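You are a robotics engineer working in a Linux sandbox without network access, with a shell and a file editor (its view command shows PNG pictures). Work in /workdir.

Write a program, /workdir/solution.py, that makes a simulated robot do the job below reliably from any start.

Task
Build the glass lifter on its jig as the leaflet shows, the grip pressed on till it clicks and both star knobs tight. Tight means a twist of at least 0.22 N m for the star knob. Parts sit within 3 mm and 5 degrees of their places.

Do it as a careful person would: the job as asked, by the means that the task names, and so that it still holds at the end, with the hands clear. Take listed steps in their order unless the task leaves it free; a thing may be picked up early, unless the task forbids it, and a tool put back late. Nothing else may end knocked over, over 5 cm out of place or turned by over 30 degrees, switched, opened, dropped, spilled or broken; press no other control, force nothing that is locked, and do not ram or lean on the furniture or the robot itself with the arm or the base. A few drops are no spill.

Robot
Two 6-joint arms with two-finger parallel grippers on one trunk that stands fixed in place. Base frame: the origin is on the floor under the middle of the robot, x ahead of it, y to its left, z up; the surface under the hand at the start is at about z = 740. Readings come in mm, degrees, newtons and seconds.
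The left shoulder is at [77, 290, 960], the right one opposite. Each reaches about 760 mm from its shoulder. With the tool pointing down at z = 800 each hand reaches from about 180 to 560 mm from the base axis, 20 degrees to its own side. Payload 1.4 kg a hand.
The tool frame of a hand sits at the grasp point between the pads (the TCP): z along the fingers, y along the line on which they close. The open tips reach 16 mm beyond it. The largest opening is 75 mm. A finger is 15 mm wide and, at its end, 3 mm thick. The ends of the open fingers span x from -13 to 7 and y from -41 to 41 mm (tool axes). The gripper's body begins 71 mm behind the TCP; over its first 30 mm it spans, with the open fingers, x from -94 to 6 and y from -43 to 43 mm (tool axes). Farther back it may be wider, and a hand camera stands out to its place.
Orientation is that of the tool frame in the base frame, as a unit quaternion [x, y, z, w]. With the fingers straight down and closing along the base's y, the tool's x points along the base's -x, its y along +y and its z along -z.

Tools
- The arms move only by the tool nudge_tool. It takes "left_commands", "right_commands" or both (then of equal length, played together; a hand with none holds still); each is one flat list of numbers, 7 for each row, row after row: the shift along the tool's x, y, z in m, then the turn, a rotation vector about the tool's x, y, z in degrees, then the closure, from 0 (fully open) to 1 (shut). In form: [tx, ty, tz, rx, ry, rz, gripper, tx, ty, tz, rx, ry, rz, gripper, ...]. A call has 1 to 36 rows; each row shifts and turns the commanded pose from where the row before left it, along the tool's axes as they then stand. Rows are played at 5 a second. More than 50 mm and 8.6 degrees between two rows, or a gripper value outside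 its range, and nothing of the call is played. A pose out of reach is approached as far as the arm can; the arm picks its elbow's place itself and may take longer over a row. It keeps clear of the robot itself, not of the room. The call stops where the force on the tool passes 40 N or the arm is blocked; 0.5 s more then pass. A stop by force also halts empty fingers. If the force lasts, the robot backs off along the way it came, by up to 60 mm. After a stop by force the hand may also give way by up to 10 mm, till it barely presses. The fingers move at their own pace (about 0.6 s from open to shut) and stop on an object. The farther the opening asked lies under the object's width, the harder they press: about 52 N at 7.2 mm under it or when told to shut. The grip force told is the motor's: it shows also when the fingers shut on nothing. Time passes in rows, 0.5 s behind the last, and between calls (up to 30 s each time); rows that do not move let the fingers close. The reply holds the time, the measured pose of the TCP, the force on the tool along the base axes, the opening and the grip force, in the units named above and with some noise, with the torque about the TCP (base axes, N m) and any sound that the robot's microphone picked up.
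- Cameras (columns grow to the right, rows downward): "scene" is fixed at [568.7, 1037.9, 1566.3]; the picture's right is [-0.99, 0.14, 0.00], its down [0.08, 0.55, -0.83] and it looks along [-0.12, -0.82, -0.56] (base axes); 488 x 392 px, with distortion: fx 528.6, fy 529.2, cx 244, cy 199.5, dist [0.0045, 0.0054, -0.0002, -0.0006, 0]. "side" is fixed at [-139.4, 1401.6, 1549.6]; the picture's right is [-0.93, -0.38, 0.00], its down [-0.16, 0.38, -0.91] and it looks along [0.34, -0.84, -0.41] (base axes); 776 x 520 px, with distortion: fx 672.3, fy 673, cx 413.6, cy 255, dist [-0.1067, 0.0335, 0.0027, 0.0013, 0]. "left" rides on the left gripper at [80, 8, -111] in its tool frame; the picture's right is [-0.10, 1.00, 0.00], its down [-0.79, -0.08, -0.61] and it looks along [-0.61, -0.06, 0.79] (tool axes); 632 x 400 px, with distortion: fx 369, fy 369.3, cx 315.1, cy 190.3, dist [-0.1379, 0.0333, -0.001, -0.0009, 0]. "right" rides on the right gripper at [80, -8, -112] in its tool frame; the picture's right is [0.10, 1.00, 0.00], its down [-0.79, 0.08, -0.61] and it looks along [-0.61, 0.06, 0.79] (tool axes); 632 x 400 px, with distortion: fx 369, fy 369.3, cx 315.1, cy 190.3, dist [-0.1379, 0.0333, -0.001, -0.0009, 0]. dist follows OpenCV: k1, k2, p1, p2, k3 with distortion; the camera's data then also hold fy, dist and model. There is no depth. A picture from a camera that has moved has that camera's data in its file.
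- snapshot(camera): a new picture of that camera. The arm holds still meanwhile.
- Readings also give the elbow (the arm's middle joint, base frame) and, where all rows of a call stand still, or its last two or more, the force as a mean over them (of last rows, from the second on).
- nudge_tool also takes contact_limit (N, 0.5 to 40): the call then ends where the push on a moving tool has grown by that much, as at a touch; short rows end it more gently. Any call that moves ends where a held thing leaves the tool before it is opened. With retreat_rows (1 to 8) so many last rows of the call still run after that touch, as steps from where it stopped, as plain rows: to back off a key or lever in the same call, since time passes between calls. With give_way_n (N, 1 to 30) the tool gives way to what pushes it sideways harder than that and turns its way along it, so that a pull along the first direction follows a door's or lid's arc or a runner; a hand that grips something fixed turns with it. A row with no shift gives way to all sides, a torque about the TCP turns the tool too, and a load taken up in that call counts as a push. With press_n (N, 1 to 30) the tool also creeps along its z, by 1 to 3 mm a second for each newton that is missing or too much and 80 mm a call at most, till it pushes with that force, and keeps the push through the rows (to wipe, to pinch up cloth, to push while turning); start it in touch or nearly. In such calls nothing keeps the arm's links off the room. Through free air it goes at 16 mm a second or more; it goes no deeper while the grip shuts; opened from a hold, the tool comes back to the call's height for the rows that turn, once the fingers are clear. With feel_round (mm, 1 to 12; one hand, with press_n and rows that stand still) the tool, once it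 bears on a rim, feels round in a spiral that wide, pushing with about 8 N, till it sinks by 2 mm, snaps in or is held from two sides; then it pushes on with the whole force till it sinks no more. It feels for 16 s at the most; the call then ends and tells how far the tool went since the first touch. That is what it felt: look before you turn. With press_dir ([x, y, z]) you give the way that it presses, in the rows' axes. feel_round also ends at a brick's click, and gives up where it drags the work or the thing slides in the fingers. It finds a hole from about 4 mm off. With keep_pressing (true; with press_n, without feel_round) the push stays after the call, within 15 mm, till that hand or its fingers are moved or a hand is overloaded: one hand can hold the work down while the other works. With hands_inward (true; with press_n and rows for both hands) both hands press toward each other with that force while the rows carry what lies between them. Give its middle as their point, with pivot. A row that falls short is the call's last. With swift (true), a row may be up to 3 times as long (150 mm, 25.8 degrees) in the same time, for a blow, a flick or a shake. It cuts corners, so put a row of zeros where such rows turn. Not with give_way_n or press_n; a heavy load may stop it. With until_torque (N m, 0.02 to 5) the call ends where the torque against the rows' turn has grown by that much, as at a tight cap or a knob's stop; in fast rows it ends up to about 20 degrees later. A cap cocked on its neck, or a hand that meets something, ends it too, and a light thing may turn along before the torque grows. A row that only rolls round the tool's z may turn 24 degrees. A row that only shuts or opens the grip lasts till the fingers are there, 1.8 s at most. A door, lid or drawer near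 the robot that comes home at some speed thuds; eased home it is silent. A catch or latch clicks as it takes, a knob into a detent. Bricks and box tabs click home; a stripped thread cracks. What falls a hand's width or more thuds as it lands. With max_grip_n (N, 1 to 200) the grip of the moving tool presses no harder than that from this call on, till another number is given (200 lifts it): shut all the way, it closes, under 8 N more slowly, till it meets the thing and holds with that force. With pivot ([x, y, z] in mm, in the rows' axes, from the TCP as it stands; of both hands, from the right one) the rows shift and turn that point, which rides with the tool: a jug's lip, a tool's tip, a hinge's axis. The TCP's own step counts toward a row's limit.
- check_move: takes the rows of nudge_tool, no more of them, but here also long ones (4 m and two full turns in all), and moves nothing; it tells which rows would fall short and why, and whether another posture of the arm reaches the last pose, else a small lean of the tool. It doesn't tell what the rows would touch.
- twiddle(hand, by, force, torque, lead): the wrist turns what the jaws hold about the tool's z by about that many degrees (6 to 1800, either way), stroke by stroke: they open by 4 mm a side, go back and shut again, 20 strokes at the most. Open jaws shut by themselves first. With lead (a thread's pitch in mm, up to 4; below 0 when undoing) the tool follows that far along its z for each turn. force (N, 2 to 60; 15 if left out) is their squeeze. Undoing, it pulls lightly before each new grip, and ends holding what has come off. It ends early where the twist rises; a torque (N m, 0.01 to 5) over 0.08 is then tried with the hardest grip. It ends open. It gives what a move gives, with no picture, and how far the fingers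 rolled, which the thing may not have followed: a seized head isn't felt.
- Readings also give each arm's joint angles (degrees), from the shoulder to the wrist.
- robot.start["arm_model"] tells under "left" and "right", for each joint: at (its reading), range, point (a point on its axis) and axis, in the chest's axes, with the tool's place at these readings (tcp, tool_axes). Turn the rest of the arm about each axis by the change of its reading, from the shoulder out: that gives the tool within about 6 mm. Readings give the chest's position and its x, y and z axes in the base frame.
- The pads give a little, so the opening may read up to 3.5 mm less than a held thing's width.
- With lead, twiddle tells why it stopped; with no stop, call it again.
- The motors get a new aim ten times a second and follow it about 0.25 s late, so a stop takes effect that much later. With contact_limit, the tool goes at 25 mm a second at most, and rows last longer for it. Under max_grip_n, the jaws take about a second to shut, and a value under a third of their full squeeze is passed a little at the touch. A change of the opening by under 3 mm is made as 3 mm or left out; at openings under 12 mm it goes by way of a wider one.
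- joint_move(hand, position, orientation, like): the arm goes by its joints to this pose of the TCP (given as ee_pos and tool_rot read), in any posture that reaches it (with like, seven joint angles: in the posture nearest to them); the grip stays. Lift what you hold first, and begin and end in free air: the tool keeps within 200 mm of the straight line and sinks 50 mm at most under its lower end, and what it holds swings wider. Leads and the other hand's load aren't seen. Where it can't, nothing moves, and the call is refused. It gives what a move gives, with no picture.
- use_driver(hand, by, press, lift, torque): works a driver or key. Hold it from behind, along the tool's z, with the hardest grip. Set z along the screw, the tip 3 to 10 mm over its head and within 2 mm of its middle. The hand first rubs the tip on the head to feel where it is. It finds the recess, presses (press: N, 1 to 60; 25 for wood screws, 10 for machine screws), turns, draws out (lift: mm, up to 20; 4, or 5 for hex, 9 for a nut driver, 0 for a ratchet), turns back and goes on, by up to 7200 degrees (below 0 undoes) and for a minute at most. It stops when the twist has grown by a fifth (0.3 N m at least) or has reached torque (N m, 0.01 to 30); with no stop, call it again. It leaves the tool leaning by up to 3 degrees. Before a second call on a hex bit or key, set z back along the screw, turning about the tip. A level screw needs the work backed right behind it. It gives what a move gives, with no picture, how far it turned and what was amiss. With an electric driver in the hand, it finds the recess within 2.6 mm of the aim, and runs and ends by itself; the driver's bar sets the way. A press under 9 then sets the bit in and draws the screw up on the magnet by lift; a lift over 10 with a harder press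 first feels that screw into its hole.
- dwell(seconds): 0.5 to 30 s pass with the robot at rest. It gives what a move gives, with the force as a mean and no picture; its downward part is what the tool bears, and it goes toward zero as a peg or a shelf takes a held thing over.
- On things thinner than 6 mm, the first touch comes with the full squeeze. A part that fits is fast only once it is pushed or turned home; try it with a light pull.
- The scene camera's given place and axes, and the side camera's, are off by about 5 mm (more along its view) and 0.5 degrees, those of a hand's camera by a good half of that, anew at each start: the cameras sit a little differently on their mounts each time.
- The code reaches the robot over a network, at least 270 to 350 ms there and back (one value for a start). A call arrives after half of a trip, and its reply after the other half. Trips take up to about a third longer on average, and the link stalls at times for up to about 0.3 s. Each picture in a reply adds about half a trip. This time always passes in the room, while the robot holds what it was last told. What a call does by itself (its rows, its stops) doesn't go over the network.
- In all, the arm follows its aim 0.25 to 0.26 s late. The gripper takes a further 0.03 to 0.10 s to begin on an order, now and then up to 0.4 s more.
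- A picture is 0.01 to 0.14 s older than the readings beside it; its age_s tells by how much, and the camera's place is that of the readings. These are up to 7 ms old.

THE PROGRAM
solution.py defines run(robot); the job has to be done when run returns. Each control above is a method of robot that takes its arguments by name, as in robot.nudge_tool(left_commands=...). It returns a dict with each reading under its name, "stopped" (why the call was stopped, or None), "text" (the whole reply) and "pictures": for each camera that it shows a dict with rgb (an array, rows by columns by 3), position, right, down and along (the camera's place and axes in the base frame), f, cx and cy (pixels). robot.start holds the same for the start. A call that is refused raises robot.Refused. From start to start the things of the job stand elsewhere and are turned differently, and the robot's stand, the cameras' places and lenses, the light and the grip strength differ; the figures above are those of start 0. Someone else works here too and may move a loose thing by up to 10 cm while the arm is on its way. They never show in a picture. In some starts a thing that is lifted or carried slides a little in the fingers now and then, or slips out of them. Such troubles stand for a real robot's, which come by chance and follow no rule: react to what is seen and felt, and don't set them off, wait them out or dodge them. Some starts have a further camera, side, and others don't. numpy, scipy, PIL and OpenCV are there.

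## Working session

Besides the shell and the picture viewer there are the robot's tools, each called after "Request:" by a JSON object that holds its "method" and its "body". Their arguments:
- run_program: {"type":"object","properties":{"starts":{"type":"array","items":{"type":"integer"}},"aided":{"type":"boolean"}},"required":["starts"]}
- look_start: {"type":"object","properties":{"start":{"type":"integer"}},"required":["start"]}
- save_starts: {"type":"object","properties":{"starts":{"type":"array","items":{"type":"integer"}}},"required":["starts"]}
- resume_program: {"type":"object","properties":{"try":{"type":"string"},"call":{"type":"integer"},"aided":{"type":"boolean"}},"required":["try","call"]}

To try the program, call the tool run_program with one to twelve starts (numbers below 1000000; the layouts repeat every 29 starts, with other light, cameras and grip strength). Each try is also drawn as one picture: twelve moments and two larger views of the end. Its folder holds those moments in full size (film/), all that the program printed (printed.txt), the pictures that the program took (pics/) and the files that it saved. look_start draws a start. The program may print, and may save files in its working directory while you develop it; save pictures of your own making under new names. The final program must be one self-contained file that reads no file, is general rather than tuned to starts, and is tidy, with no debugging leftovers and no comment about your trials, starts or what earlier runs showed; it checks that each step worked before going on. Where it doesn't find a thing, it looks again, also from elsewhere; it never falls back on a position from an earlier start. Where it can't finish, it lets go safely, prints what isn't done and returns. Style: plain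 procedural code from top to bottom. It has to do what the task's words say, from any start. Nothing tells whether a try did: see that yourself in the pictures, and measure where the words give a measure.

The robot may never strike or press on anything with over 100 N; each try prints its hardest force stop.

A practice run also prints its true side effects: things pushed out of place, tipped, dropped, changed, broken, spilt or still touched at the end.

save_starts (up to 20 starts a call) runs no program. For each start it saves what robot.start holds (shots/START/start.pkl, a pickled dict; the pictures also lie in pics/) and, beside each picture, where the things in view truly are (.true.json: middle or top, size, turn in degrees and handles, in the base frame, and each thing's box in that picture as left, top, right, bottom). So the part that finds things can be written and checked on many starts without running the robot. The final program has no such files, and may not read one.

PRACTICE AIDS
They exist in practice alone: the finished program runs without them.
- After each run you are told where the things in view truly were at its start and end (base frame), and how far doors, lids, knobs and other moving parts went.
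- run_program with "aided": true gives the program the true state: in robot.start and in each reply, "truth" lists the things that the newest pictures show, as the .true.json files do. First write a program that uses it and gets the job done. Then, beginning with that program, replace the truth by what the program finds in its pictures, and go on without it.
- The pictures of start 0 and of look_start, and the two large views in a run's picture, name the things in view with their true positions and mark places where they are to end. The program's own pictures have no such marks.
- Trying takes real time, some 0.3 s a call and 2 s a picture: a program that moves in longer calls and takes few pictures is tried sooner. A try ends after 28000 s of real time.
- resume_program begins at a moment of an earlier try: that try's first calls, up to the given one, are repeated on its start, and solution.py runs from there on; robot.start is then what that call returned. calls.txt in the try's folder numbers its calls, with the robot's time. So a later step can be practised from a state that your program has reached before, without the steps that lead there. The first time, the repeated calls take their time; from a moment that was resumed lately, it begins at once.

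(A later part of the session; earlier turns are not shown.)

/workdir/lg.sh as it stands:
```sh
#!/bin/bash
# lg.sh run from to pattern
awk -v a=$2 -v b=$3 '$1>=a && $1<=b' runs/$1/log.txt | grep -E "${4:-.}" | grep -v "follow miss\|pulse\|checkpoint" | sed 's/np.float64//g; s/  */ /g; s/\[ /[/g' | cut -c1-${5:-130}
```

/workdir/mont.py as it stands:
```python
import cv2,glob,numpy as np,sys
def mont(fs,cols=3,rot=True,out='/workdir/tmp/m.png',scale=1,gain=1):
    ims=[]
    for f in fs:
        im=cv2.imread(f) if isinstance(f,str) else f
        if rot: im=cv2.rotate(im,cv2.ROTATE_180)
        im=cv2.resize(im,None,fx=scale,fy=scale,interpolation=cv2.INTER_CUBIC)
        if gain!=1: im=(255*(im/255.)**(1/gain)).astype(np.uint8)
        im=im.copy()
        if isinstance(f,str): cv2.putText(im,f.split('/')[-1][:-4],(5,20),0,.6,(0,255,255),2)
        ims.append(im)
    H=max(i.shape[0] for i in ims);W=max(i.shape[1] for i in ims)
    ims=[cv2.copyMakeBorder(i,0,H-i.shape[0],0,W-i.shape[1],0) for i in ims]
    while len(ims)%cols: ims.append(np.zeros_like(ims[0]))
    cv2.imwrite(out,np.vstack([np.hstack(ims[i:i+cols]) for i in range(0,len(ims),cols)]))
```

```bash
cd /workdir; cat src/85_build.py
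```

```text
# ------------------------------------------------------------------ building

ENDS = dict(pad=(1, -1), spring=(1, -1), body=(0,), grip=(0,), knob=(1, -1))
# height: of the part's place above the jig; clear, entry: heights above that place, clear of what stands there and
# just before the close fit begins; press: the push that seats it, N; proud: how much higher a seated part may read;
# play: how far off its middle a seated part can be; feel: the steps, along and across, of a search for its place
FITTING = dict(pad=dict(height=0.0, clear=26, entry=7, press=4.0, proud=3.0, play=1.2, feel=(1.2, 1.5)),
               spring=dict(height=8.5, clear=54, entry=25, press=0.0, proud=5.0, play=1.5, feel=(1.5, 1.5)),
               body=dict(height=8.0, clear=56, entry=24, press=8.0, proud=6.0, play=1.2, feel=(3.2, 1.2)),
               grip=dict(height=47.2, clear=26, entry=8, press=4.0, proud=4.0, play=0.0, feel=(2.5, 1.2)),
               knob=dict(height=41.0, clear=28, entry=10, press=3.0, proud=3.0, play=0.7, feel=(1.3, 1.3)))
FEELING = (0, 0), (0, 0), (1, 0), (-1, 0), (0, 1), (0, -1), (2, 0), (-2, 0)
REST = dict(pad=0.0, spring=PAD_THICK, body=6.7, grip=46.7)
KNOB_SEAT = 33.0
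LOBE = SYMMETRY['knob']


def mounted(kind=None):
    """The parts on the jig, from left to right."""
    parts = [t for t in STATE['things'] if 'mounted' in t and kind in (None, t['kind'])]
    return sorted(parts, key=lambda t: -t['mounted'][0, 3])


def loose(kind=None):
    return [t for t in STATE['things'] if 'mounted' not in t and kind in (None, t['kind'])]


def set_mounted(thing, place):
    thing.update(mounted=place, pose=STATE['jig'] @ place)


def drawn_place(kind, end):
    """A part's place in the jig's frame as the leaflet draws it: the pads' tabs point outward."""
    return frame(rz(180 * (end < 0)), [end * SEAT, 0, FITTING[kind]['height']])


def place_of(kind, end):
    """A part's place in the jig's frame, going by where the parts under it truly stand."""
    place = drawn_place(kind, end)
    if kind != 'pad':
        left, right = (t['mounted'][:2, 3] for t in mounted('pad'))
        place[:3, :3] = rz(np.degrees(np.arctan2(*(left - right)[::-1])))
        place[:2, 3] = (left + right + end * (left - right)) / 2
    return place


def locate_work(h, p, hiding=()):
    """The jig's frame as this hand sees it from here; the parts on it count most, as they have some play.

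    Past the body or the grip in the hand little but the long edges shows: then earlier looks tell the place along them.
    """
    arm = ARM[h]
    camera = camera_pose(p)
    expected = inv(camera) @ STATE['jig'] @ shift([arm['along'], 0, 0])
    blockers = [(inv(camera) @ thing['pose'], SHAPE[thing['kind']]) for thing in hiding]
    if arm['held']:
        blockers.append((inv(arm['mount']) @ arm['in hand'], SHAPE[arm['held']['kind']]))
    along = dict(body=0.3, grip=0.8).get(arm['held'] and arm['held']['kind'], 3)
    parts = [moved(t['mounted'], SHAPE[t['kind']]) for t in mounted()]
    whole = join(SHAPE['jig'], PINS, *parts)
    whole['edges'][:, WEIGHT] /= np.maximum(1, np.linalg.norm(apply(expected, whole['edges'][:, POINT]), axis=1) / 260) ** 2
    m = max((fit(p, expected, whole, [along, 3, 1.5, 0.5, 0.5, 0.7], expected @ shift([0, aside, 0]), reaches, None, blockers)
             for aside, reaches in ((0, (12, 6, 3, 2.5)), (0, (5, 3, 2.5)), (-4, (6, 3, 2.5)), (4, (6, 3, 2.5)))),
            key=lambda tried: tried['score'])
    log(h, 'jig', untwist(inv(STATE['jig']) @ camera @ m['T']), m['score'], m['count'])  #D
    if m['score'] < 0.45 or m['count'] < 35:
        show('nojig', p, m)  #D
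        return camera @ expected
    arm['along'] += 0.25 * np.clip((inv(expected) @ m['T'])[0, 3], -3, 3)
    if len(parts) > 1:
        work, tool = join(*parts), apply(inv(camera @ m['T']), tool_pose(h)[:3, 3])
        work['edges'][:, WEIGHT] /= 1 + (np.linalg.norm(work['edges'][:, :2] - tool[:2], axis=1) / 80) ** 2
        close = fit(p, m['T'], work, [1, 1, 0.1, 0.05, 0.05, 0.2], None, (4, 2.5), None, blockers)
        log(h, 'work', untwist(inv(m['T']) @ close['T']), close['score'], close['count'])  #D
        m = close if close['score'] > 0.5 and close['count'] > 30 else m
    show('jig', p, m, STATE.get('last held') if arm['held'] else None)  #D
    return camera @ m['T']


def way_in(h, place):
    """The poses through which the held part goes into its place.

    A pad dips its inner side between two pins first. The grip has hardly any play between the shoulders: one end dips
    in first and slides up to its shoulder.
    """
    kind = ARM[h]['held']['kind']
    if kind == 'pad':
        return [place @ frame(ry(-5), [4.5, 0, 5.5]), place @ frame(ry(-5), [-1.5, 0, 5]), place @ shift([-0.7, 0, 0])]
    if kind != 'grip':
        return [place]
    ways = [[place @ frame(ry(6 * s), [-4 * s, 0, 11]), place @ frame(ry(6 * s), [3 * s, 0, 11]),
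             place @ shift([3 * s, 0, 4]), place @ shift([0.5 * s, 0, 0])] for s in (1, -1)]
    tools = [[STATE['jig'] @ way[0] @ frame(rz(a)) @ inv(ARM[h]['in hand']) for a in (0, 180)] for way in ways]
    return ways[int(np.argmin([min(strain(h, [T]) + (180 - lean_of(T)) / 40 for T in pair) for pair in tools]))]


def bring(h, place):
    """Brings the held part to just above a place on the jig. Gives the tool's pose for that place."""
    arm = ARM[h]
    clear, entry = (FITTING[arm['held']['kind']][key] for key in ('clear', 'entry'))
    place = place @ best_turn(h, STATE['jig'] @ place)
    goal = STATE['jig'] @ place @ inv(arm['in hand'])
    travel(h, raised(goal, clear))
    for look in range(5):
        p = snapshot(h)
        check_hold(h, p)
        goal = locate_work(h, p) @ place @ inv(arm['in hand'])
        point = arm['in hand'][:3, 3]
        error = error_of(h, raised(goal, entry), point)
        log(h, 'bring', look, error)  #D
        if look == 0:
            go_straight(h, raised(goal, clear), 4)
            go_straight(h, raised(goal, entry + 2), 5)
        elif np.abs(error / [0.9, 0.9, 3.5, 2, 2, 2]).max() < 0.4 + 0.3 * look:
            break
        else:
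            settle(h, raised(goal, entry), point, (0.5, 2.5, 1.2, 0.4 if arm['held']['kind'] == 'body' else 1.0), 6)
    return goal


def insert(h, way, goal):
    """Lowers the held part into its place. Gives whether it went all the way down."""
    arm = ARM[h]
    fitting = FITTING[arm['held']['kind']]
    to_tool = inv(STATE['jig'] @ way[0]) @ goal
    arm['press'] = 0.5
    for place in way:
        goal = STATE['jig'] @ place @ to_tool
        go_straight(h, goal, 2.0)
        log(h, 'insert', error_of(h, goal, arm['in hand'][:3, 3]), STATE['reply'][h + '_force'])  #D
    if fitting['press']:
        bear(h, fitting['press'])
    log(h, 'pressed', error_of(h, goal, arm['in hand'][:3, 3]), STATE['reply'][h + '_force'])  #D
    return error_of(h, goal, arm['in hand'][:3, 3])[2] > -fitting['proud']


def overlook(h):
    """A picture of the whole jig, taken across it."""
    options = [(backed_off(STATE['jig'] @ pointing([0, 0, 30], turn - 90, pitch), 125), abs(turn) / 20 + pitch / 30)
               for turn in (0, 15, -15, 30, -30) for pitch in (0, 10, 20, 30)]
    travel(h, min(options, key=lambda option: pose_cost(h, option[0], option[0], 0, ()) + option[1])[0], 0.0)
    return snapshot(h)


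def inspect(h, p, thing, place):
    """Looks whether a part sits in its place, and notes where it is. Near its place, a part lies low and level only if
    it has gone in."""
    kind = thing['kind']
    fitting, work = FITTING[kind], locate_work(h, p, [thing])
    if kind == 'spring':
        place = frame(place[:3, :3], [*place[:2, 3], PAD_THICK])
    expected = work @ nearest_turn(kind, place, inv(work) @ thing['pose'])
    level = (0.5, 0.3) if kind == 'spring' else (3, 2)
    turns, others = TURNS['knob'] if kind == 'knob' else (), neighbours(p, thing)
    m = max((match_part(p, kind, expected, level, search, turns, None, others) for search in (1.5, 5)), key=lambda tried: tried['score'])
    if kind == 'pad' and tab_count(m) < -4:
        m = judge(p, thing, kind, m['pose'], FLAT, 3.0)
    show('placed', p, m)  #D
    off = untwist(inv(nearest_turn(kind, work @ place, m['pose'])) @ m['pose'])
    log(kind, 'placed', off.round(1), m['score'], m['count'])  #D
    if m['score'] < (0.42 if kind == 'spring' else 0.5):
        return False
    thing['pose'] = m['pose']
    lean = np.hypot(*off[3:5] / dict(knob=(6, 6), grip=(9, 3.5)).get(kind, (3.5, 3.5)))
    if np.hypot(*off[:2]) > 4.5 or off[2] > fitting['proud'] or lean > 1 or (kind != 'knob' and abs(off[5]) > 4):
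        return False
    seen = inv(work) @ m['pose']
    aside = np.clip(seen[:2, 3] - place[:2, 3], -fitting['play'], fitting['play'])
    turn = nearest_turn(kind, place, seen) if kind in ('spring', 'grip') else seen
    set_mounted(thing, frame(rz(yaw_of(turn)), [*place[:2, 3] + aside, REST.get(kind, seen[2, 3])]))
    if kind == 'body':
        middle = nearest_turn(kind, thing['mounted'], np.eye(4)) @ shift([0, 0, -thing['mounted'][2, 3]])
        for pad, spring, end in zip(mounted('pad'), mounted('spring'), ENDS['pad']):
            set_mounted(pad, middle @ drawn_place('pad', end))
            set_mounted(spring, raised(pad['mounted'], PAD_THICK))
    return True


def gauge(h, place):
    """Rests the held knob on the stud, beside its hole. The height at which it stops tells by how much the camera
    misjudges its distance; gives the place, corrected for that."""
    arm = ARM[h]
    beside = shift([7 * np.sign(place[0, 3]), 0, 0]) @ place
    goal = bring(h, beside)
    insert(h, [beside], goal)
    higher = place[2, 3] - STUD_TOP - error_of(h, goal, arm['in hand'][:3, 3])[2]
    ray = (inv(STATE['jig']) @ goal)[:3, :3] @ unit(arm['in hand'][:3, 3] - arm['mount'][:3, 3])
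    log(h, 'gauge', higher, ray)  #D
    arm['press'] = 0.0
    go_straight(h, raised(goal, FITTING['knob']['clear']), 5)
    return shift(ray * np.clip(higher / ray[2], -4, 4)) @ place


def put(h, place):
    """Fits the held part into its place and checks it. Gives whether it sits there."""
    arm = ARM[h]
    thing = arm['held']
    fitting, way = FITTING[thing['kind']], way_in(h, gauge(h, place) if thing['kind'] == 'knob' else place)
    for step in FEELING:
        shifted = [shift([*np.multiply(step, fitting['feel']), 0]) @ T for T in way]
        goal = bring(h, shifted[0])
        if insert(h, shifted, goal):
            release(h)
            return inspect(h, overlook(h) if thing['kind'] in ('body', 'grip') else snapshot(h), thing, place)
        arm['press'] = 0.0
        go_straight(h, raised(goal, fitting['clear']), 5)
    lay_aside(h)
    return False


def recover(h):
    """Deals with a part that has slipped: sets it down if it still hangs in the fingers, and finds it again."""
    arm = ARM[h]
    thing, trail = arm['held'], arm['trail']
    say('slipped', thing['kind'], arm['width'], trail[-1], tool_pose(h)[:3, 3])  #D
    checkpoint('slip%d' % len(STATE['robot'].calls))  #D
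    show('slip', snapshot(h))  #D
    while arm['held']:
        likely = np.linspace(trail[-1], tool_pose(h)[:3, 3], 8)
        arm.update({'hold width': arm['width'], 'press': 0.0, 'hold score': None})
        try:
            if arm['width'] < 2.5:
                let_go(h, 0.0, raised(tool_pose(h), 40))
                search(thing, likely)
                say('found', thing['kind'], thing['pose'][:3, 3], lean_of(thing['pose']))  #D
            else:
                go_straight(h, raised(tool_pose(h), 25), 5)
                p = snapshot(h)
                m = fit_held(h, p)
                show('awry', p, m)  #D
                say('awry', untwist(arm['mount'] @ m['T'] @ inv(arm['first in hand'])), m['score'])  #D
                arm['in hand'] = arm['mount'] @ m['T'] if m['score'] > 0.5 else arm['in hand']
                lay_aside(h)
        except Slipped:
            continue


def distance_out(thing):
    return min(np.linalg.norm(thing['pose'][:2, 3] - shoulder(h)[:2]) for h in HANDS)


def carry(h, thing, grasp, stop=None, place=None):
    """Takes a part to a stop on the table, else to its place on the jig, else aside. Gives whether it is mounted."""
    try:
        if not take(h, thing, grasp):
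            thing['misses'] = thing.get('misses', 0) + 1
            if thing['misses'] % 5 == 0 and family(thing['kind']) in AREA:
                examine(thing, thing['pose'][:3, 3])
            return False
        if stop is not None:
            set_down(h, stop @ best_turn(h, stop) @ inv(ARM[h]['in hand']))
        elif place is not None:
            thing['bound for'] = STATE['jig'] @ place
            return put(h, place)
        else:
            lay_aside(h)
    except Slipped:
        recover(h)
    except Failed as reason:
        say('carry failed:', reason)  #D
        if not ARM[h]['held']:
            raise
        recover(h)
    return False


def make_room(thing):
    """Helps a part that no hand can take: draws it to a better place, or else puts its nearest loose neighbour aside."""
    plan = plan_rake(thing)
    if plan[0] < np.inf:
        return rake(thing, plan)
    for other in sorted(loose(), key=lambda t: apart(t['pose'], thing['pose']))[1:]:
        gap = np.linalg.norm(apply(other['pose'], load_points(other['kind']))[:, :2] - thing['pose'][:2, 3], axis=1).min()
        _, h, grasp = best_move(other, None, True)
        if gap < 90 and h is not None:
            return carry(h, other, grasp)
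    raise Failed('a %s lies out of reach' % family(thing['kind']))


def set_right(thing):
    """Takes up a part that has fallen over, or lies on the jig, and stands it on the table."""
    cost, h, grasp = best_move(thing, None, True)
    log('set right', thing['kind'], cost, h, h and 180 - lean_of(grasp))  #D
    if h is None:
        make_room(thing)
    else:
        carry(h, thing, grasp)


def gather():
    """Brings those parts nearer that could hardly be taken once the first ones stand on the jig."""
    for thing in sorted(STATE['things'], key=distance_out):
        kind = family(thing['kind'])
        goal = STATE['jig'] @ drawn_place(kind, ENDS[kind][0] * np.sign(thing['pose'][1, 3] - STATE['jig'][1, 3]))
        earlier = [dict(kind=other, pose=STATE['jig'] @ drawn_place(other, end))
                   for other in list(ENDS)[:list(ENDS).index(kind)] for end in ENDS[other]]
        for _ in range(5):
            STATE['things'] += earlier
            later = min(hold_costs(h, thing, thing['pose'], True).min() for h in HANDS)
            del STATE['things'][len(STATE['things']) - len(earlier):]
            if later < 3.5 or distance_out(thing) < 480 or not earlier or thing['kind'] in LYING:
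                break
            stops = [frame(goal[:3, :3] if kind == 'body' else rz(yaw_of(thing['pose']) + turn), [*place, TABLE])
                     for place in free_spots(thing, goal) for turn in ((0, 45, -45) if kind == 'grip' else (0,))]
            cost, h, grasp, stop = min([(*best_move(thing, stop, False), stop) for stop in stops]
                                       + [(np.inf, None, None, None)], key=lambda plan: plan[0])
            log('gather', kind, distance_out(thing), later, cost, h)  #D
            plan = plan_rake(thing) if cost > 5.5 else [np.inf]
            if plan[0] < (-0.5 if h else np.inf):
                rake(thing, plan)
            elif h is None:
                break
            else:
                carry(h, thing, grasp, stop)


def mount(kind):
    """Puts one more part of a kind in its place, righting, regripping or drawing it nearer as needed. Gives the part."""
    for _ in range(24):
        astray = [t for t in loose() if t['kind'] in LYING or (t['kind'] != kind and on_jig(t['pose']))]
        if astray:
            set_right(astray[0])
            continue
        taken = [np.sign(round(t['mounted'][0, 3] / SEAT)) for t in mounted(kind)]
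        pairs = zip(sorted(loose(kind), key=lambda t: -t['pose'][1, 3]), [e for e in ENDS[kind] if e not in taken])
        thing, end = min(pairs, key=lambda pair: distance_out(pair[0]))
        place = place_of(kind, end)
        cost, h, grasp, stop = plan_move(thing, STATE['jig'] @ place)
        log('plan', kind, end, cost, h, h and 180 - lean_of(grasp), stop is not None)  #D
        if h is None:
            make_room(thing)
        elif carry(h, thing, grasp, stop, place):
            return thing
    raise Failed('a %s does not go into its place' % kind)


def press_home(grip):
    """Presses on the grip with shut fingers until it clicks."""
    for along in (0, 22, -22):
        poses = [grip['mounted'] @ pointing([along, 0, GRIP_TOP + 7 * abs(np.sin(np.radians(pitch)))], turn, pitch)
                 @ shift([1, 0, -16]) for pitch in PITCHES for turn in range(0, 360, 45)]
        options = [(h, T, STATE['jig'] @ T) for h in HANDS for T in poses]
        h, place, goal = min(options, key=lambda o: pose_cost(o[0], raised(o[2], 3), raised(o[2], 30), 6, [grip])
                             + ((172 - lean_of(o[1])) / 15) ** 2)
        travel(h, raised(goal, 25), 6.0)
        goal = locate_work(h, snapshot(h)) @ place
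        go_straight(h, raised(goal, 6), 4)
        settle(h, raised(goal, 6), [0, 0, 16], (1.5, 3, 4, 4), 4)
        STATE['heard'], ARM[h]['press'] = '', 0.5
        go_straight(h, goal, 2.5)
        for force in (6, 14, 22, 28, 33, 38, 42):
            stopped = bear(h, force, 2)['stopped']
            log(h, 'press', force, error_of(h, goal, [0, 0, 16]), STATE['reply'][h + '_force'], STATE['heard'])  #D
            clicked = 'snap' in STATE['heard'] or 'click' in STATE['heard']
            if clicked or stopped or np.hypot(*error_of(h, goal, [0, 0, 16])[:2]) > 8:
                break
        bear(h, 0.0, 4)
        go_straight(h, raised(goal, 40), 6)
        if clicked:
            return
    raise Failed('the grip does not click')


def plan_strokes(knob):
    """Plans how to turn a knob: hand, pitch, the hand's turn at the start of a stroke, and the stroke."""
    best, turns = (-np.inf,), np.arange(540, -180, -6)
    for h, pitch in itertools.product(HANDS, PITCHES[:6]):
        poses = [shift(knob['pose'][:3, 3] - 3 * UP) @ grasp_pose('knob', turn, pitch, 0) for turn in turns[:60]]
        easy = [pose_cost(h, T, backed_off(T, 15), 54, [knob]) < 3.6 for T in poses] * 2
        for first in range(60):
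            room = 6 * (np.argmin(easy[first:first + 40] + [False]) - 1)
            stroke = LOBE * (np.floor((room - 12) / LOBE - 0.5) + 0.5)
            if stroke > 0:
                best = max(best, (stroke + 0.2 * room - 1.5 * pitch, h, pitch, turns[first] - (room - stroke) / 2, stroke))
    if len(best) == 1:
        raise Failed('a knob cannot be turned from any side')
    return best[1:]


def swing(h, centre, pitch, first, last, sink=0.0):
    """Turns the hand about a knob's axis, from one turn to another."""
    n = 2 + int(abs(last - first) / 5)
    path = [joints_for(h, shift(centre - s * UP) @ grasp_pose('knob', turn, pitch, 0), 8)
            for turn, s in zip(np.linspace(first, last, n), np.linspace(0, sink, n))]
    if any(q is None for q in path):
        raise Failed('a knob is out of reach')
    return follow(h, path[1:], 31)


def tighten(h):
    """Twists the knob in the fingers with a set torque. Gives whether it stands against that."""
    arm = ARM[h]
    set_fingers(h, 0.0, 6, max_grip_n=200)
    start, torque = yaw_of(tool_pose(h)), 0.5
    for _ in range(14):
        before = yaw_of(tool_pose(h))
        reply = play(h, [neutral(h, arm['q']) + give(h, arm['q'], np.zeros(3), [0, 0, -torque])] * 4)
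        step, felt = wrap(before - yaw_of(tool_pose(h))), reply[h + '_ft_torque'][2]
        log(h, 'tighten', torque, step, felt, arm['width'])  #D
        tight = felt > 0.6 and step < 2.5
        if tight or wrap(start - yaw_of(tool_pose(h))) > 35:
            break
        torque = min(torque + 0.15, 1.25)
    bear(h, 0.0, 2)
    return tight


def screw_down(knob):
    """Runs a knob down its stud with light strokes, in which the fingers slip at the seat, and then tightens it."""
    h, pitch, first, stroke = plan_strokes(knob)
    log('strokes', h, pitch, first, stroke)  #D
    arm, grasp, wide = ARM[h], grasp_pose('knob', first, pitch, 0), GRASP['knob']['width'] + 12
    travel(h, raised(shift(knob['pose'][:3, 3]) @ grasp, 30), wide)
    due, tight = None, False
    for count in range(int(10 * 360 / stroke)):
        p = snapshot(h)
        work = locate_work(h, p)
        m = match_part(p, 'knob', work @ knob['mounted'], (1.5, 1), 4, TURNS['knob'], None, neighbours(p, knob))
        show('knob', p, m)  #D
        seen = inv(work) @ m['pose']
        if m['score'] > 0.55:
            set_mounted(knob, frame(rz(yaw_of(seen)), seen[:3, 3]))
        centre = apply(work, knob['mounted'][:3, 3])
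        lag = 0.0 if due is None else wrap(yaw_of(knob['mounted']) - due, LOBE)
        log(h, 'knob', count, seen[:3, 3], lag, m['score'])  #D
        due = yaw_of(knob['mounted']) - stroke
        if count == 0:
            go_straight(h, shift(centre) @ grasp, 5)
        settle(h, shift(centre) @ grasp, [0, 0, 10], (1.5, 1.5, 3, 4), 4)
        if abs(lag) > 8 and knob['mounted'][2, 3] < KNOB_SEAT + 2.5:
            tight, due = tighten(h), None
        else:
            set_fingers(h, 0.0, 6, max_grip_n=12)
            arm['press'] = 1.5
            reply = swing(h, centre, pitch, first, first - stroke, 1.25 * stroke / 360)
            log(h, 'stroke', arm['width'], reply[h + '_ft_torque'][2], reply[h + '_force'], error_of(h, shift(centre) @ grasp_pose('knob', first - stroke, pitch, 0), [0, 0, 10]))  #D
            arm['press'] = 0.0
        play(h, [neutral(h, arm['q'])] * 3, [wide] * 3)
        if tight:
            let_go(h, wide, raised(tool_pose(h), 58))
            return
        swing(h, centre, pitch, first - wrap(first - yaw_of(tool_pose(h)) - 180 - 90) - 90, first)
    let_go(h, wide, raised(tool_pose(h), 58))
    raise Failed('a knob does not come tight')
```

```bash
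cd /workdir; cat src/55_fallen.py src/57_stray.py; ./lg.sh 028_start132 0 9999 "plan|gather|rake|look|spotted|##|survey" 150 | sed -n 1,60p | tail -42
```

```text
# ------------------------------------------------------------------ finding a part again

# the turns to try for each way in which a part can lie, from the turn that its colours suggest
WAYS = {'spring tipped': range(0, 180, 20), 'grip tipped': (0, 180), 'grip flipped': (0,),
        'knob tipped': range(0, 360, 20), 'knob flipped': (0,)}
LEANS = [lean * rz(way)[:, 0] for lean in (9, 18) for way in range(0, 360, 60)]
FLAT, ANYHOW = (0.8, 0.7), (3.0, 3.0)


def on_jig(T):
    x, y, _ = np.abs(apply(inv(STATE['jig']), T[:3, 3]))
    return x < 195 and y < 60


def floor_under(T):
    return JIG_TOP if on_jig(T) else TABLE


def neighbours(p, thing, T=None):
    """The other parts around a part, with their poses in a picture, for what they hide."""
    camera, T = inv(camera_pose(p)), thing['pose'] if T is None else T
    return [(camera @ other['pose'], SHAPE[other['kind']]) for other in STATE['things']
            if other is not thing and apart(other['pose'], T) < 280]


def faces_wrongly(p, m):
    """Whether a grip's match takes its open side for its back, or the reverse: only the back is evenly bright."""
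    T = m['T'] @ LYING.get(m['kind'], np.eye(4))
    facing = unit(inv(T)[:3, 3])[2]
    x, y = np.meshgrid(np.arange(-42.0, 43, 2), np.arange(-10.0, 11))
    X = apply(T, np.dstack([x, y, 0 * x + GRIP_TOP * (facing > 0)]))
    u = project(p, X)
    seen = in_view(p, X, u, p['mask']).all(0)
    if seen.sum() < 6 or abs(facing) < 0.35:
        return False
    return (np.ptp(np.log(np.median(sample(p['image'], u).mean(2)[:, seen], 1) + 4)) > 0.3) == (facing > 0)


def likeness(p, m, others):
    """How well a match's outline encloses the part's colour, where no other part shows."""
    pieces, own = SHAPE[m['kind']]['corners'], ground_and(p, LOOKS[family(m['kind'])][0])[0]
    inside, free = cover(p, m['T'], pieces, 0) > 0, p['mask'] == 0
    around = (cover(p, m['T'], pieces, int(6 * p['f'] / max(m['T'][2, 3], 100)) + 2) > 0) & ~inside
    for pose, shape in others:
        around &= cover(p, pose, shape['corners'], 2) == 0
    return own[inside & free].sum() / ((inside & free).sum() + 20) - own[around & free].sum() / ((around & free).sum() + 20)


def judge(p, thing, kind, T, level, search=9.0):
    """Fits a loose part that lies in a given way, and rates the match: above 0.3 is good."""
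    others = neighbours(p, thing, T)
    m = match_part(p, kind, T, level, search, TURNS.get(kind, ()), None, others)
    if kind == 'pad':
        kept = match_part(p, kind, T, level, search, np.arange(-40, 41, 4), None, others)
        m = m if tab_count(m) > max(0, tab_count(kept) + 3) else kept
    if m['count'] < 20 or (level is not FLAT and gap_to_things(apply(m['pose'], load_points(kind)), [thing], 8) > 6):
        return dict(m, score=0.0, merit=0.0)
    if family(kind) == 'grip' and faces_wrongly(p, m):
        m['score'] *= 0.65
    m['colour'] = np.clip(0.25 + likeness(p, m, others), 0, 1.2)
    doubts = (kind in LYING) + (level is not FLAT) + 3 * (kind == 'pad' and tab_count(m) < 2)
    return dict(m, merit=evidence(m) * 0.87 ** doubts)


def resting(kind, R, floor, eye, middle):
    """The pose of a part that is turned as R and rests on a floor, with its middle in line with a point from the eye."""
    points = load_points(kind) @ R.T
    centre = (points.min(0) + points.max(0)) / 2
    height = floor + centre[2] - points[:, 2].min()
    return frame(R, eye + (middle - eye) * (height - eye[2]) / (middle[2] - eye[2]) - centre)


def ways_to_lie(kind, T, eye):
    """Where a part seems to stand upright, a small one may also lie on its side or back, and a big one may lean."""
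    R, floor, middle = T[:3, :3], T[2, 3], apply(T, [0, 0, LOOKS[kind][1]])
    yield kind, T, FLAT
    for other, turns in WAYS.items():
        for turn in turns if family(other) == kind else ():
            yield other, resting(other, R @ rz(turn), floor, eye, middle), FLAT
    for lean in [] if kind in AREA else [np.zeros(3), *LEANS]:
        leaning = resting(kind, R @ rotm(lean), floor + PAD_THICK * (not lean.any()), eye, middle)
        yield kind, shift([*(T[:2, 3] - leaning[:2, 3]), 0]) @ leaning, ANYHOW


def spot(p, thing, near, radius):
    """The best match of a loose part in a picture, or None. A small part must lie in the open, or in its own place."""
    kind, eye, best = family(thing['kind']), camera_pose(p)[:3, 3], dict(merit=0.0)
    known = [t['pose'] for t in STATE['things'] if t is not thing and family(t['kind']) == kind]
    if 'bound for' in thing:
        m = judge(p, thing, kind, thing['bound for'], ANYHOW, 5.0)
        best = m if m['score'] > 0.7 and m['share'] > 0.5 and apart(m['pose'], thing['bound for']) < 9 else best
    for floor in (TABLE,) if kind in AREA else (TABLE, JIG_TOP):
        for T, _ in candidates(p, kind, floor, near, radius, 3, 0.25):
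            if floor_under(T) != floor or any(apart(T, other) < 18 for other in known):
                continue
            for lying, pose, level in ways_to_lie(kind, T, eye):
                if level is not FLAT and gap_to_things(apply(pose, load_points(lying)), [thing], 20) > 15:
                    continue
                m = judge(p, thing, lying, pose, level)
                if m['merit'] <= best['merit'] or any(apart(m['pose'], other) < 18 for other in known):
                    continue
                if kind not in AREA or gap_to_things(apply(m['pose'], load_points(lying)), [thing], 3) > 1:
                    best = m
                    if m['score'] > 0.92 and m['merit'] > 0.75 and lying == kind and level is FLAT:
                        return m
    return best if best['merit'] > (0.45 if kind in AREA else 0.3) else None


def recheck(p, thing):
    """Fits a loose part where it should lie, or else nearby. Gives the match or None."""
    kind, T, level = thing['kind'], thing['pose'], ANYHOW
    if lean_of(T) < 3.5 and abs(T[2, 3] - floor_under(T)) < 4.5:
        T, level = frame(rz(yaw_of(T)), [*T[:2, 3], floor_under(T)]), FLAT
    m = judge(p, thing, kind, T, level)
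    if m['score'] < 0.85 or m['count'] < 25 or kind not in COUNT:
        ray = unit(T[:3, 3] - camera_pose(p)[:3, 3])
        others = [judge(p, thing, kind, shift(depth * ray) @ T @ frame(rz(turn)), level, 5.0)
                  for depth, turn in ((-6, 0), (6, 0), (0, 0), (0, -12), (0, 12))]
        m = max([m, *others], key=lambda tried: tried['merit'])
    if thing.pop('tumbled', False) or m['score'] < 0.8 or m['count'] < 25 or kind not in COUNT:
        log('recheck poor', kind, m['score'], m['count'], m['merit'])  #D
        anew = spot(p, thing, T[:3, 3], 130)
        good = m['score'] > 0.62 and m['count'] >= 25
        m = m if good and (anew is None or anew['merit'] < m['merit'] + 0.08) else anew
    return m

# ------------------------------------------------------------------ finding a small part that has fallen among others

AREA = dict(spring=560.0, grip=2700.0, knob=1150.0)
GRAIN = 2.5


def stray_colour(p, thing):
    """Where a picture shows a part's colour, and where it cannot tell. On a pad, a spring shows by its bright wire."""
    kind, camera = family(thing['kind']), inv(camera_pose(p))

    def covered(kinds, grow, pieces=slice(None)):
        others = [t for t in STATE['things'] if t is not thing and family(t['kind']) in kinds]
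        return np.any([0 * p['mask'], *(cover(p, camera @ t['pose'], SHAPE[t['kind']]['corners'][pieces], grow) for t in others)], 0)

    def disc(n):
        return cv2.getStructuringElement(cv2.MORPH_ELLIPSE, (n, n))

    own = cv2.morphologyEx(colours(p)[LOOKS[kind][0]], cv2.MORPH_OPEN, disc(4))
    if kind == 'knob':
        unsure = covered(['knob'], 5)
    elif kind == 'grip':
        unsure = covered(['pad'], 4, slice(2)) & ~covered(['body'], 0)
    else:
        light = np.log(p['image'].mean(2) + 20)
        wire = (cv2.morphologyEx(light, cv2.MORPH_TOPHAT, disc(7)) > 0.13) & (warmth(p['image']) < 0.25)
        unsure = covered(['spring', 'grip'], 6) | covered(['pad'], 4, slice(2, None))
        own = np.where(covered(['pad'], 3), wire, own)
    own = ((own > 0.5) & ~unsure & (p['mask'] == 0)).astype(np.uint8)
    own = cv2.morphologyEx(own, cv2.MORPH_CLOSE, disc(21 if kind == 'spring' else 5))
    return cv2.morphologyEx(own, cv2.MORPH_OPEN, disc(9)), unsure | (p['mask'] > 0)


def blobs(p, thing):
    """Places above the table at which a picture shows a patch of a small part's colour and of about its size."""
    places = GRID.reshape(-1, 2)
    count, labels = cv2.connectedComponents(stray_colour(p, thing)[0])
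    X = apply(inv(camera_pose(p)), np.c_[places, np.full(len(places), JIG_TOP + 5)])
    u = project(p, X)
    ok = in_view(p, X, u, p['mask']) & (np.linalg.norm(X, axis=1) < 560)
    places, label = places[ok], labels[tuple(u[ok, ::-1].round().astype(int).T)]
    in_the_open, found = (STATE['bare'] * (STATE['room'] <= TABLE)).ravel()[ok], []
    for k in range(1, count):
        size = (label == k).sum() * CELL ** 2 / AREA[family(thing['kind'])]
        if 0.3 < size < 3.5 and in_the_open[label == k].mean() > 0.7:
            found.append((abs(np.log(size / 1.2)), np.r_[places[label == k].mean(0), JIG_TOP + 5]))
    return [place for _, place in sorted(found, key=lambda blob: blob[0])]


def surroundings(thing, near):
    """The jig and the other parts around a place, as one shape in the world frame."""
    others = [t for t in STATE['things'] if t is not thing and apart(t['pose'], shift(near)) < 330]
    return join(moved(STATE['jig'], SHAPE['jig']), *(moved(t['pose'], SHAPE[t['kind']]) for t in others))


def carve(pictures, thing, near):
    """The points around a place that pictures from several sides all show as the part; None if that is no part's bulk."""
    span = np.arange(-100, 100, GRAIN)
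    X = np.stack(np.meshgrid(near[0] + span, near[1] + span, np.arange(TABLE + 1, TABLE + 90, GRAIN), indexing='ij'), -1)
    size, X, votes = X.shape[:3], X.reshape(-1, 3), []
    for p in pictures:
        own, unsure = stray_colour(p, thing)
        Y = apply(inv(camera_pose(p)), X)
        u = project(p, Y)
        shows = sample(cv2.dilate(own, np.ones((3, 3), np.uint8)), u.reshape(size[0], -1, 2)).ravel()
        votes.append(in_view(p, Y, u, unsure) * (2.0 * shows - 1))
    kept = np.flatnonzero((np.array(votes) > 0).sum(0) > 1)
    others = surroundings(thing, near)
    votes = np.array([v[kept] * ~crossings(others, X[kept], camera_pose(p)[:3, 3])[0] for v, p in zip(votes, pictures)])
    solid = np.zeros(len(X), bool)
    solid[kept] = ((votes > 0).sum(0) >= max(2, 0.55 * len(pictures))) & (votes >= 0).all(0)
    labels = ndimage.label(solid.reshape(size))[0].ravel()
    if not labels.any():
        return None
    points = X[labels == np.bincount(labels)[1:].argmax() + 1]
    return points if 7 < len(points) * GRAIN ** 3 / AREA[family(thing['kind'])] < 100 else None


def note_bulk(thing, points):
    """Makes a kind of its own for a part of which only the bulk is known, to be pinched as low as there is room."""
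    own = family(thing['kind'])
    kind, middle, R = own + ' stray', np.median(points, 0), np.eye(3)
    radius = np.linalg.norm(load_points(own) - [0, 0, TOP[own] / 2], axis=1).max() + 2
    for _ in range(5):
        middle = points[np.linalg.norm(points - middle, axis=1) < radius].mean(0)
    X = points[np.linalg.norm(points - middle, axis=1) < radius] - middle
    if own == 'grip':
        x, y, z = np.linalg.svd(X, full_matrices=False)[2][0]
        R = rz(np.degrees(np.arctan2(y, x))) @ ry(-np.degrees(np.arcsin(z)))
    low, high = np.percentile(X @ R, [2, 98], axis=0)
    half = np.minimum((high - low) / 2 + 1, (50, 17, 13) if own == 'grip' else radius)
    ring = oblong(-half[0], half[0], half[1], 0) if own == 'grip' else circle(half[:2].max(), 0, n=12)
    SHAPE[kind], LYING[kind], SYMMETRY[kind] = loft([ring, ring + 2 * half * UP], ANY), np.eye(4), 360.0
    TOP[kind], middle = 2 * half[2], middle + R @ (low + high) / 2
    for roll, under in [*itertools.product((0, 15, -15, 28, -28) if own == 'grip' else (0,), (9, 6, 3, 0)), (0, 0)]:
        pose = frame(R @ rx(roll), middle) @ shift(-half * UP)
        thing.update({'kind': kind, 'pose': pose, 'by jig': inv(STATE['jig']) @ pose})
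        GRASP[kind] = dict(GRASP[own], pinch=half[2] + max(0, 5 - under), tips=half[2] - under,
                           width=2 * ring[:, 1].max(), squeeze=20)
        if best_move(thing, None, True)[0] < 8:
            break
    log('bulk', kind, middle, half, len(points) * GRAIN ** 3 / AREA[own], roll, under, best_move(thing, None, True)[:2])  #D
157 419.2 left look spring [0.99 -0.29 -0.17 0.16 -0.27 -0. ] 0.8 75
210 516.7 plan body 0 0.96 right 8.0 False
213 530.2 right look body [-3.32 -1.14 5. 0.25 0.5 -0.28] 0.78 153
217 541.9 spotted body [327.46 -113.76 741.04] 0.34 0.97 1.28
217 541.9 plan body 0 0.96 right 8.0 False
219 547.1 right look body [-5.35 0.1 -0.34 0.38 -0.03 -0.4 ] 0.92 181
221 550.9 right look body [-3.59 -0.56 1.14 -0.15 -0.09 -0.22] 0.96 205
239 594.7 plan grip 0 9.24 right 48.0 True
243 611.8 spotted grip [752.81 -371.79 739.12] 1.02 0.94 1.18
243 611.8 plan grip 0 inf None None False
243 611.8 rake grip -3.36 right 61.0 [-0.89 0.45 0. ] 0 160.0
247 627.7 spotted grip [752.6 -370.55 739.06] 1.16 0.96 1.21
247 627.7 plan grip 0 inf None None False
247 627.7 rake grip -3.41 right 61.0 [-0.89 0.45 0. ] 0 160.0
251 643.4 spotted grip [752.98 -371.97 739.14] 1.33 0.96 1.25
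251 643.4 plan grip 0 inf None None False
251 643.4 rake grip -3.36 right 61.0 [-0.89 0.45 0. ] 0 160.0
255 659.7 spotted grip [752.04 -371.14 739.11] 1.14 0.95 1.21
255 659.7 plan grip 0 inf None None False
255 659.7 rake grip -3.28 right 61.0 [-0.89 0.45 0. ] 0 160.0
259 674.8 spotted grip [752.44 -371.47 739.06] 1.08 0.96 1.23
259 674.8 plan grip 0 inf None None False
259 674.8 rake grip -3.22 right 61.0 [-0.89 0.45 0. ] 0 160.0
263 691.4 spotted grip [752.61 -371.92 739.1 ] 1.08 0.97 1.27
263 691.4 plan grip 0 inf None None False
263 691.4 rake grip -3.39 right 61.0 [-0.89 0.45 0. ] 0 160.0
267 708.3 spotted grip [752.1 -371.27 739.24] 1.05 0.93 1.15
267 708.3 plan grip 0 inf None None False
267 708.3 rake grip -3.26 right 61.0 [-0.89 0.45 0. ] 0 160.0
271 723.8 spotted grip [754.46 -371.62 739.19] 1.07 0.97 1.27
271 723.8 plan grip 0 inf None None False
271 723.8 rake grip -3.2 right 61.0 [-0.89 0.45 0. ] 0 160.0
275 739.5 spotted grip [755.71 -370.76 739.38] 0.77 0.96 1.26
275 739.5 plan grip 0 inf None None False
275 739.5 rake grip -1.83 right 61.0 [-0.82 0.57 0. ] 0 120.0
279 755.3 spotted grip [751.42 -372.99 739.07] 1.2 0.93 1.17
279 755.3 plan grip 0 inf None None False
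279 755.3 rake grip -3.53 right 61.0 [-0.89 0.45 0. ] 0 160.0
283 771.6 spotted grip [752.51 -371.53 739.12] 1.31 0.98 1.23
283 771.6 plan grip 0 inf None None False
283 771.6 rake grip -3.42 right 61.0 [-0.89 0.45 0. ] 0 160.0
287 787.9 spotted grip [752.44 -371.77 739.08] 1.08 0.95 1.22
```

```bash
cd /workdir; ./lg.sh 028_start132 238 252 "." 170; ls runs/028_start132/v24* runs/028_start132/v25*; cat mv.py; rm -f tmp/m.png; python mv.py 028_start132 2 0.8 241 243 245 247
```

```text
239 594.7 right jig [1.99 0.27 0.14 0.54 -0.17 0.08] 0.82 236
239 594.7 right work [-0.01 0.62 -0. -0. 0. 0.02] 0.34 47
239 594.7 body placed [-0.4 0.1 -1.4 -0.1 -0. 0. ] 0.78 354
239 594.7 plan grip 0 9.24 right 48.0 True
239 594.7 right route 1 9.0
241 605.3 recheck poor grip 0.62 31 0.37
241 605.3 right route 1 9.0
243 611.8 spotted grip [752.81 -371.79 739.12] 1.02 0.94 1.18
243 611.8 plan grip 0 inf None None False
243 611.8 rake grip -3.36 right 61.0 [-0.89 0.45 0. ] 0 160.0
243 611.8 right route 1 7.17
245 619.4 recheck poor grip 0.48 56 0.06
245 619.4 right route 1 7.32
247 627.7 spotted grip [752.6 -370.55 739.06] 1.16 0.96 1.21
247 627.7 plan grip 0 inf None None False
247 627.7 rake grip -3.41 right 61.0 [-0.89 0.45 0. ] 0 160.0
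247 627.7 right route 1 8.06
249 635.2 recheck poor grip 0.55 64 0.19
249 635.2 right route 1 9.0
251 643.4 spotted grip [752.98 -371.97 739.14] 1.33 0.96 1.25
251 643.4 plan grip 0 inf None None False
251 643.4 rake grip -3.36 right 61.0 [-0.89 0.45 0. ] 0 160.0
251 643.4 right route 1 7.86
runs/028_start132/v241_look_grip.jpg
runs/028_start132/v243_search.jpg
runs/028_start132/v245_look_grip.jpg
runs/028_start132/v247_search.jpg
runs/028_start132/v249_look_grip.jpg
runs/028_start132/v251_search.jpg
runs/028_start132/v253_look_grip.jpg
runs/028_start132/v255_search.jpg
runs/028_start132/v257_look_grip.jpg
runs/028_start132/v259_search.jpg
import sys,glob
from mont import mont
run=sys.argv[1]; fs=[f for n in sys.argv[4:] for f in sorted(glob.glob(f'runs/{run}/v{n}*.jpg'))]
mont(fs,int(sys.argv[2]),False,scale=float(sys.argv[3]),gain=1.25)
```

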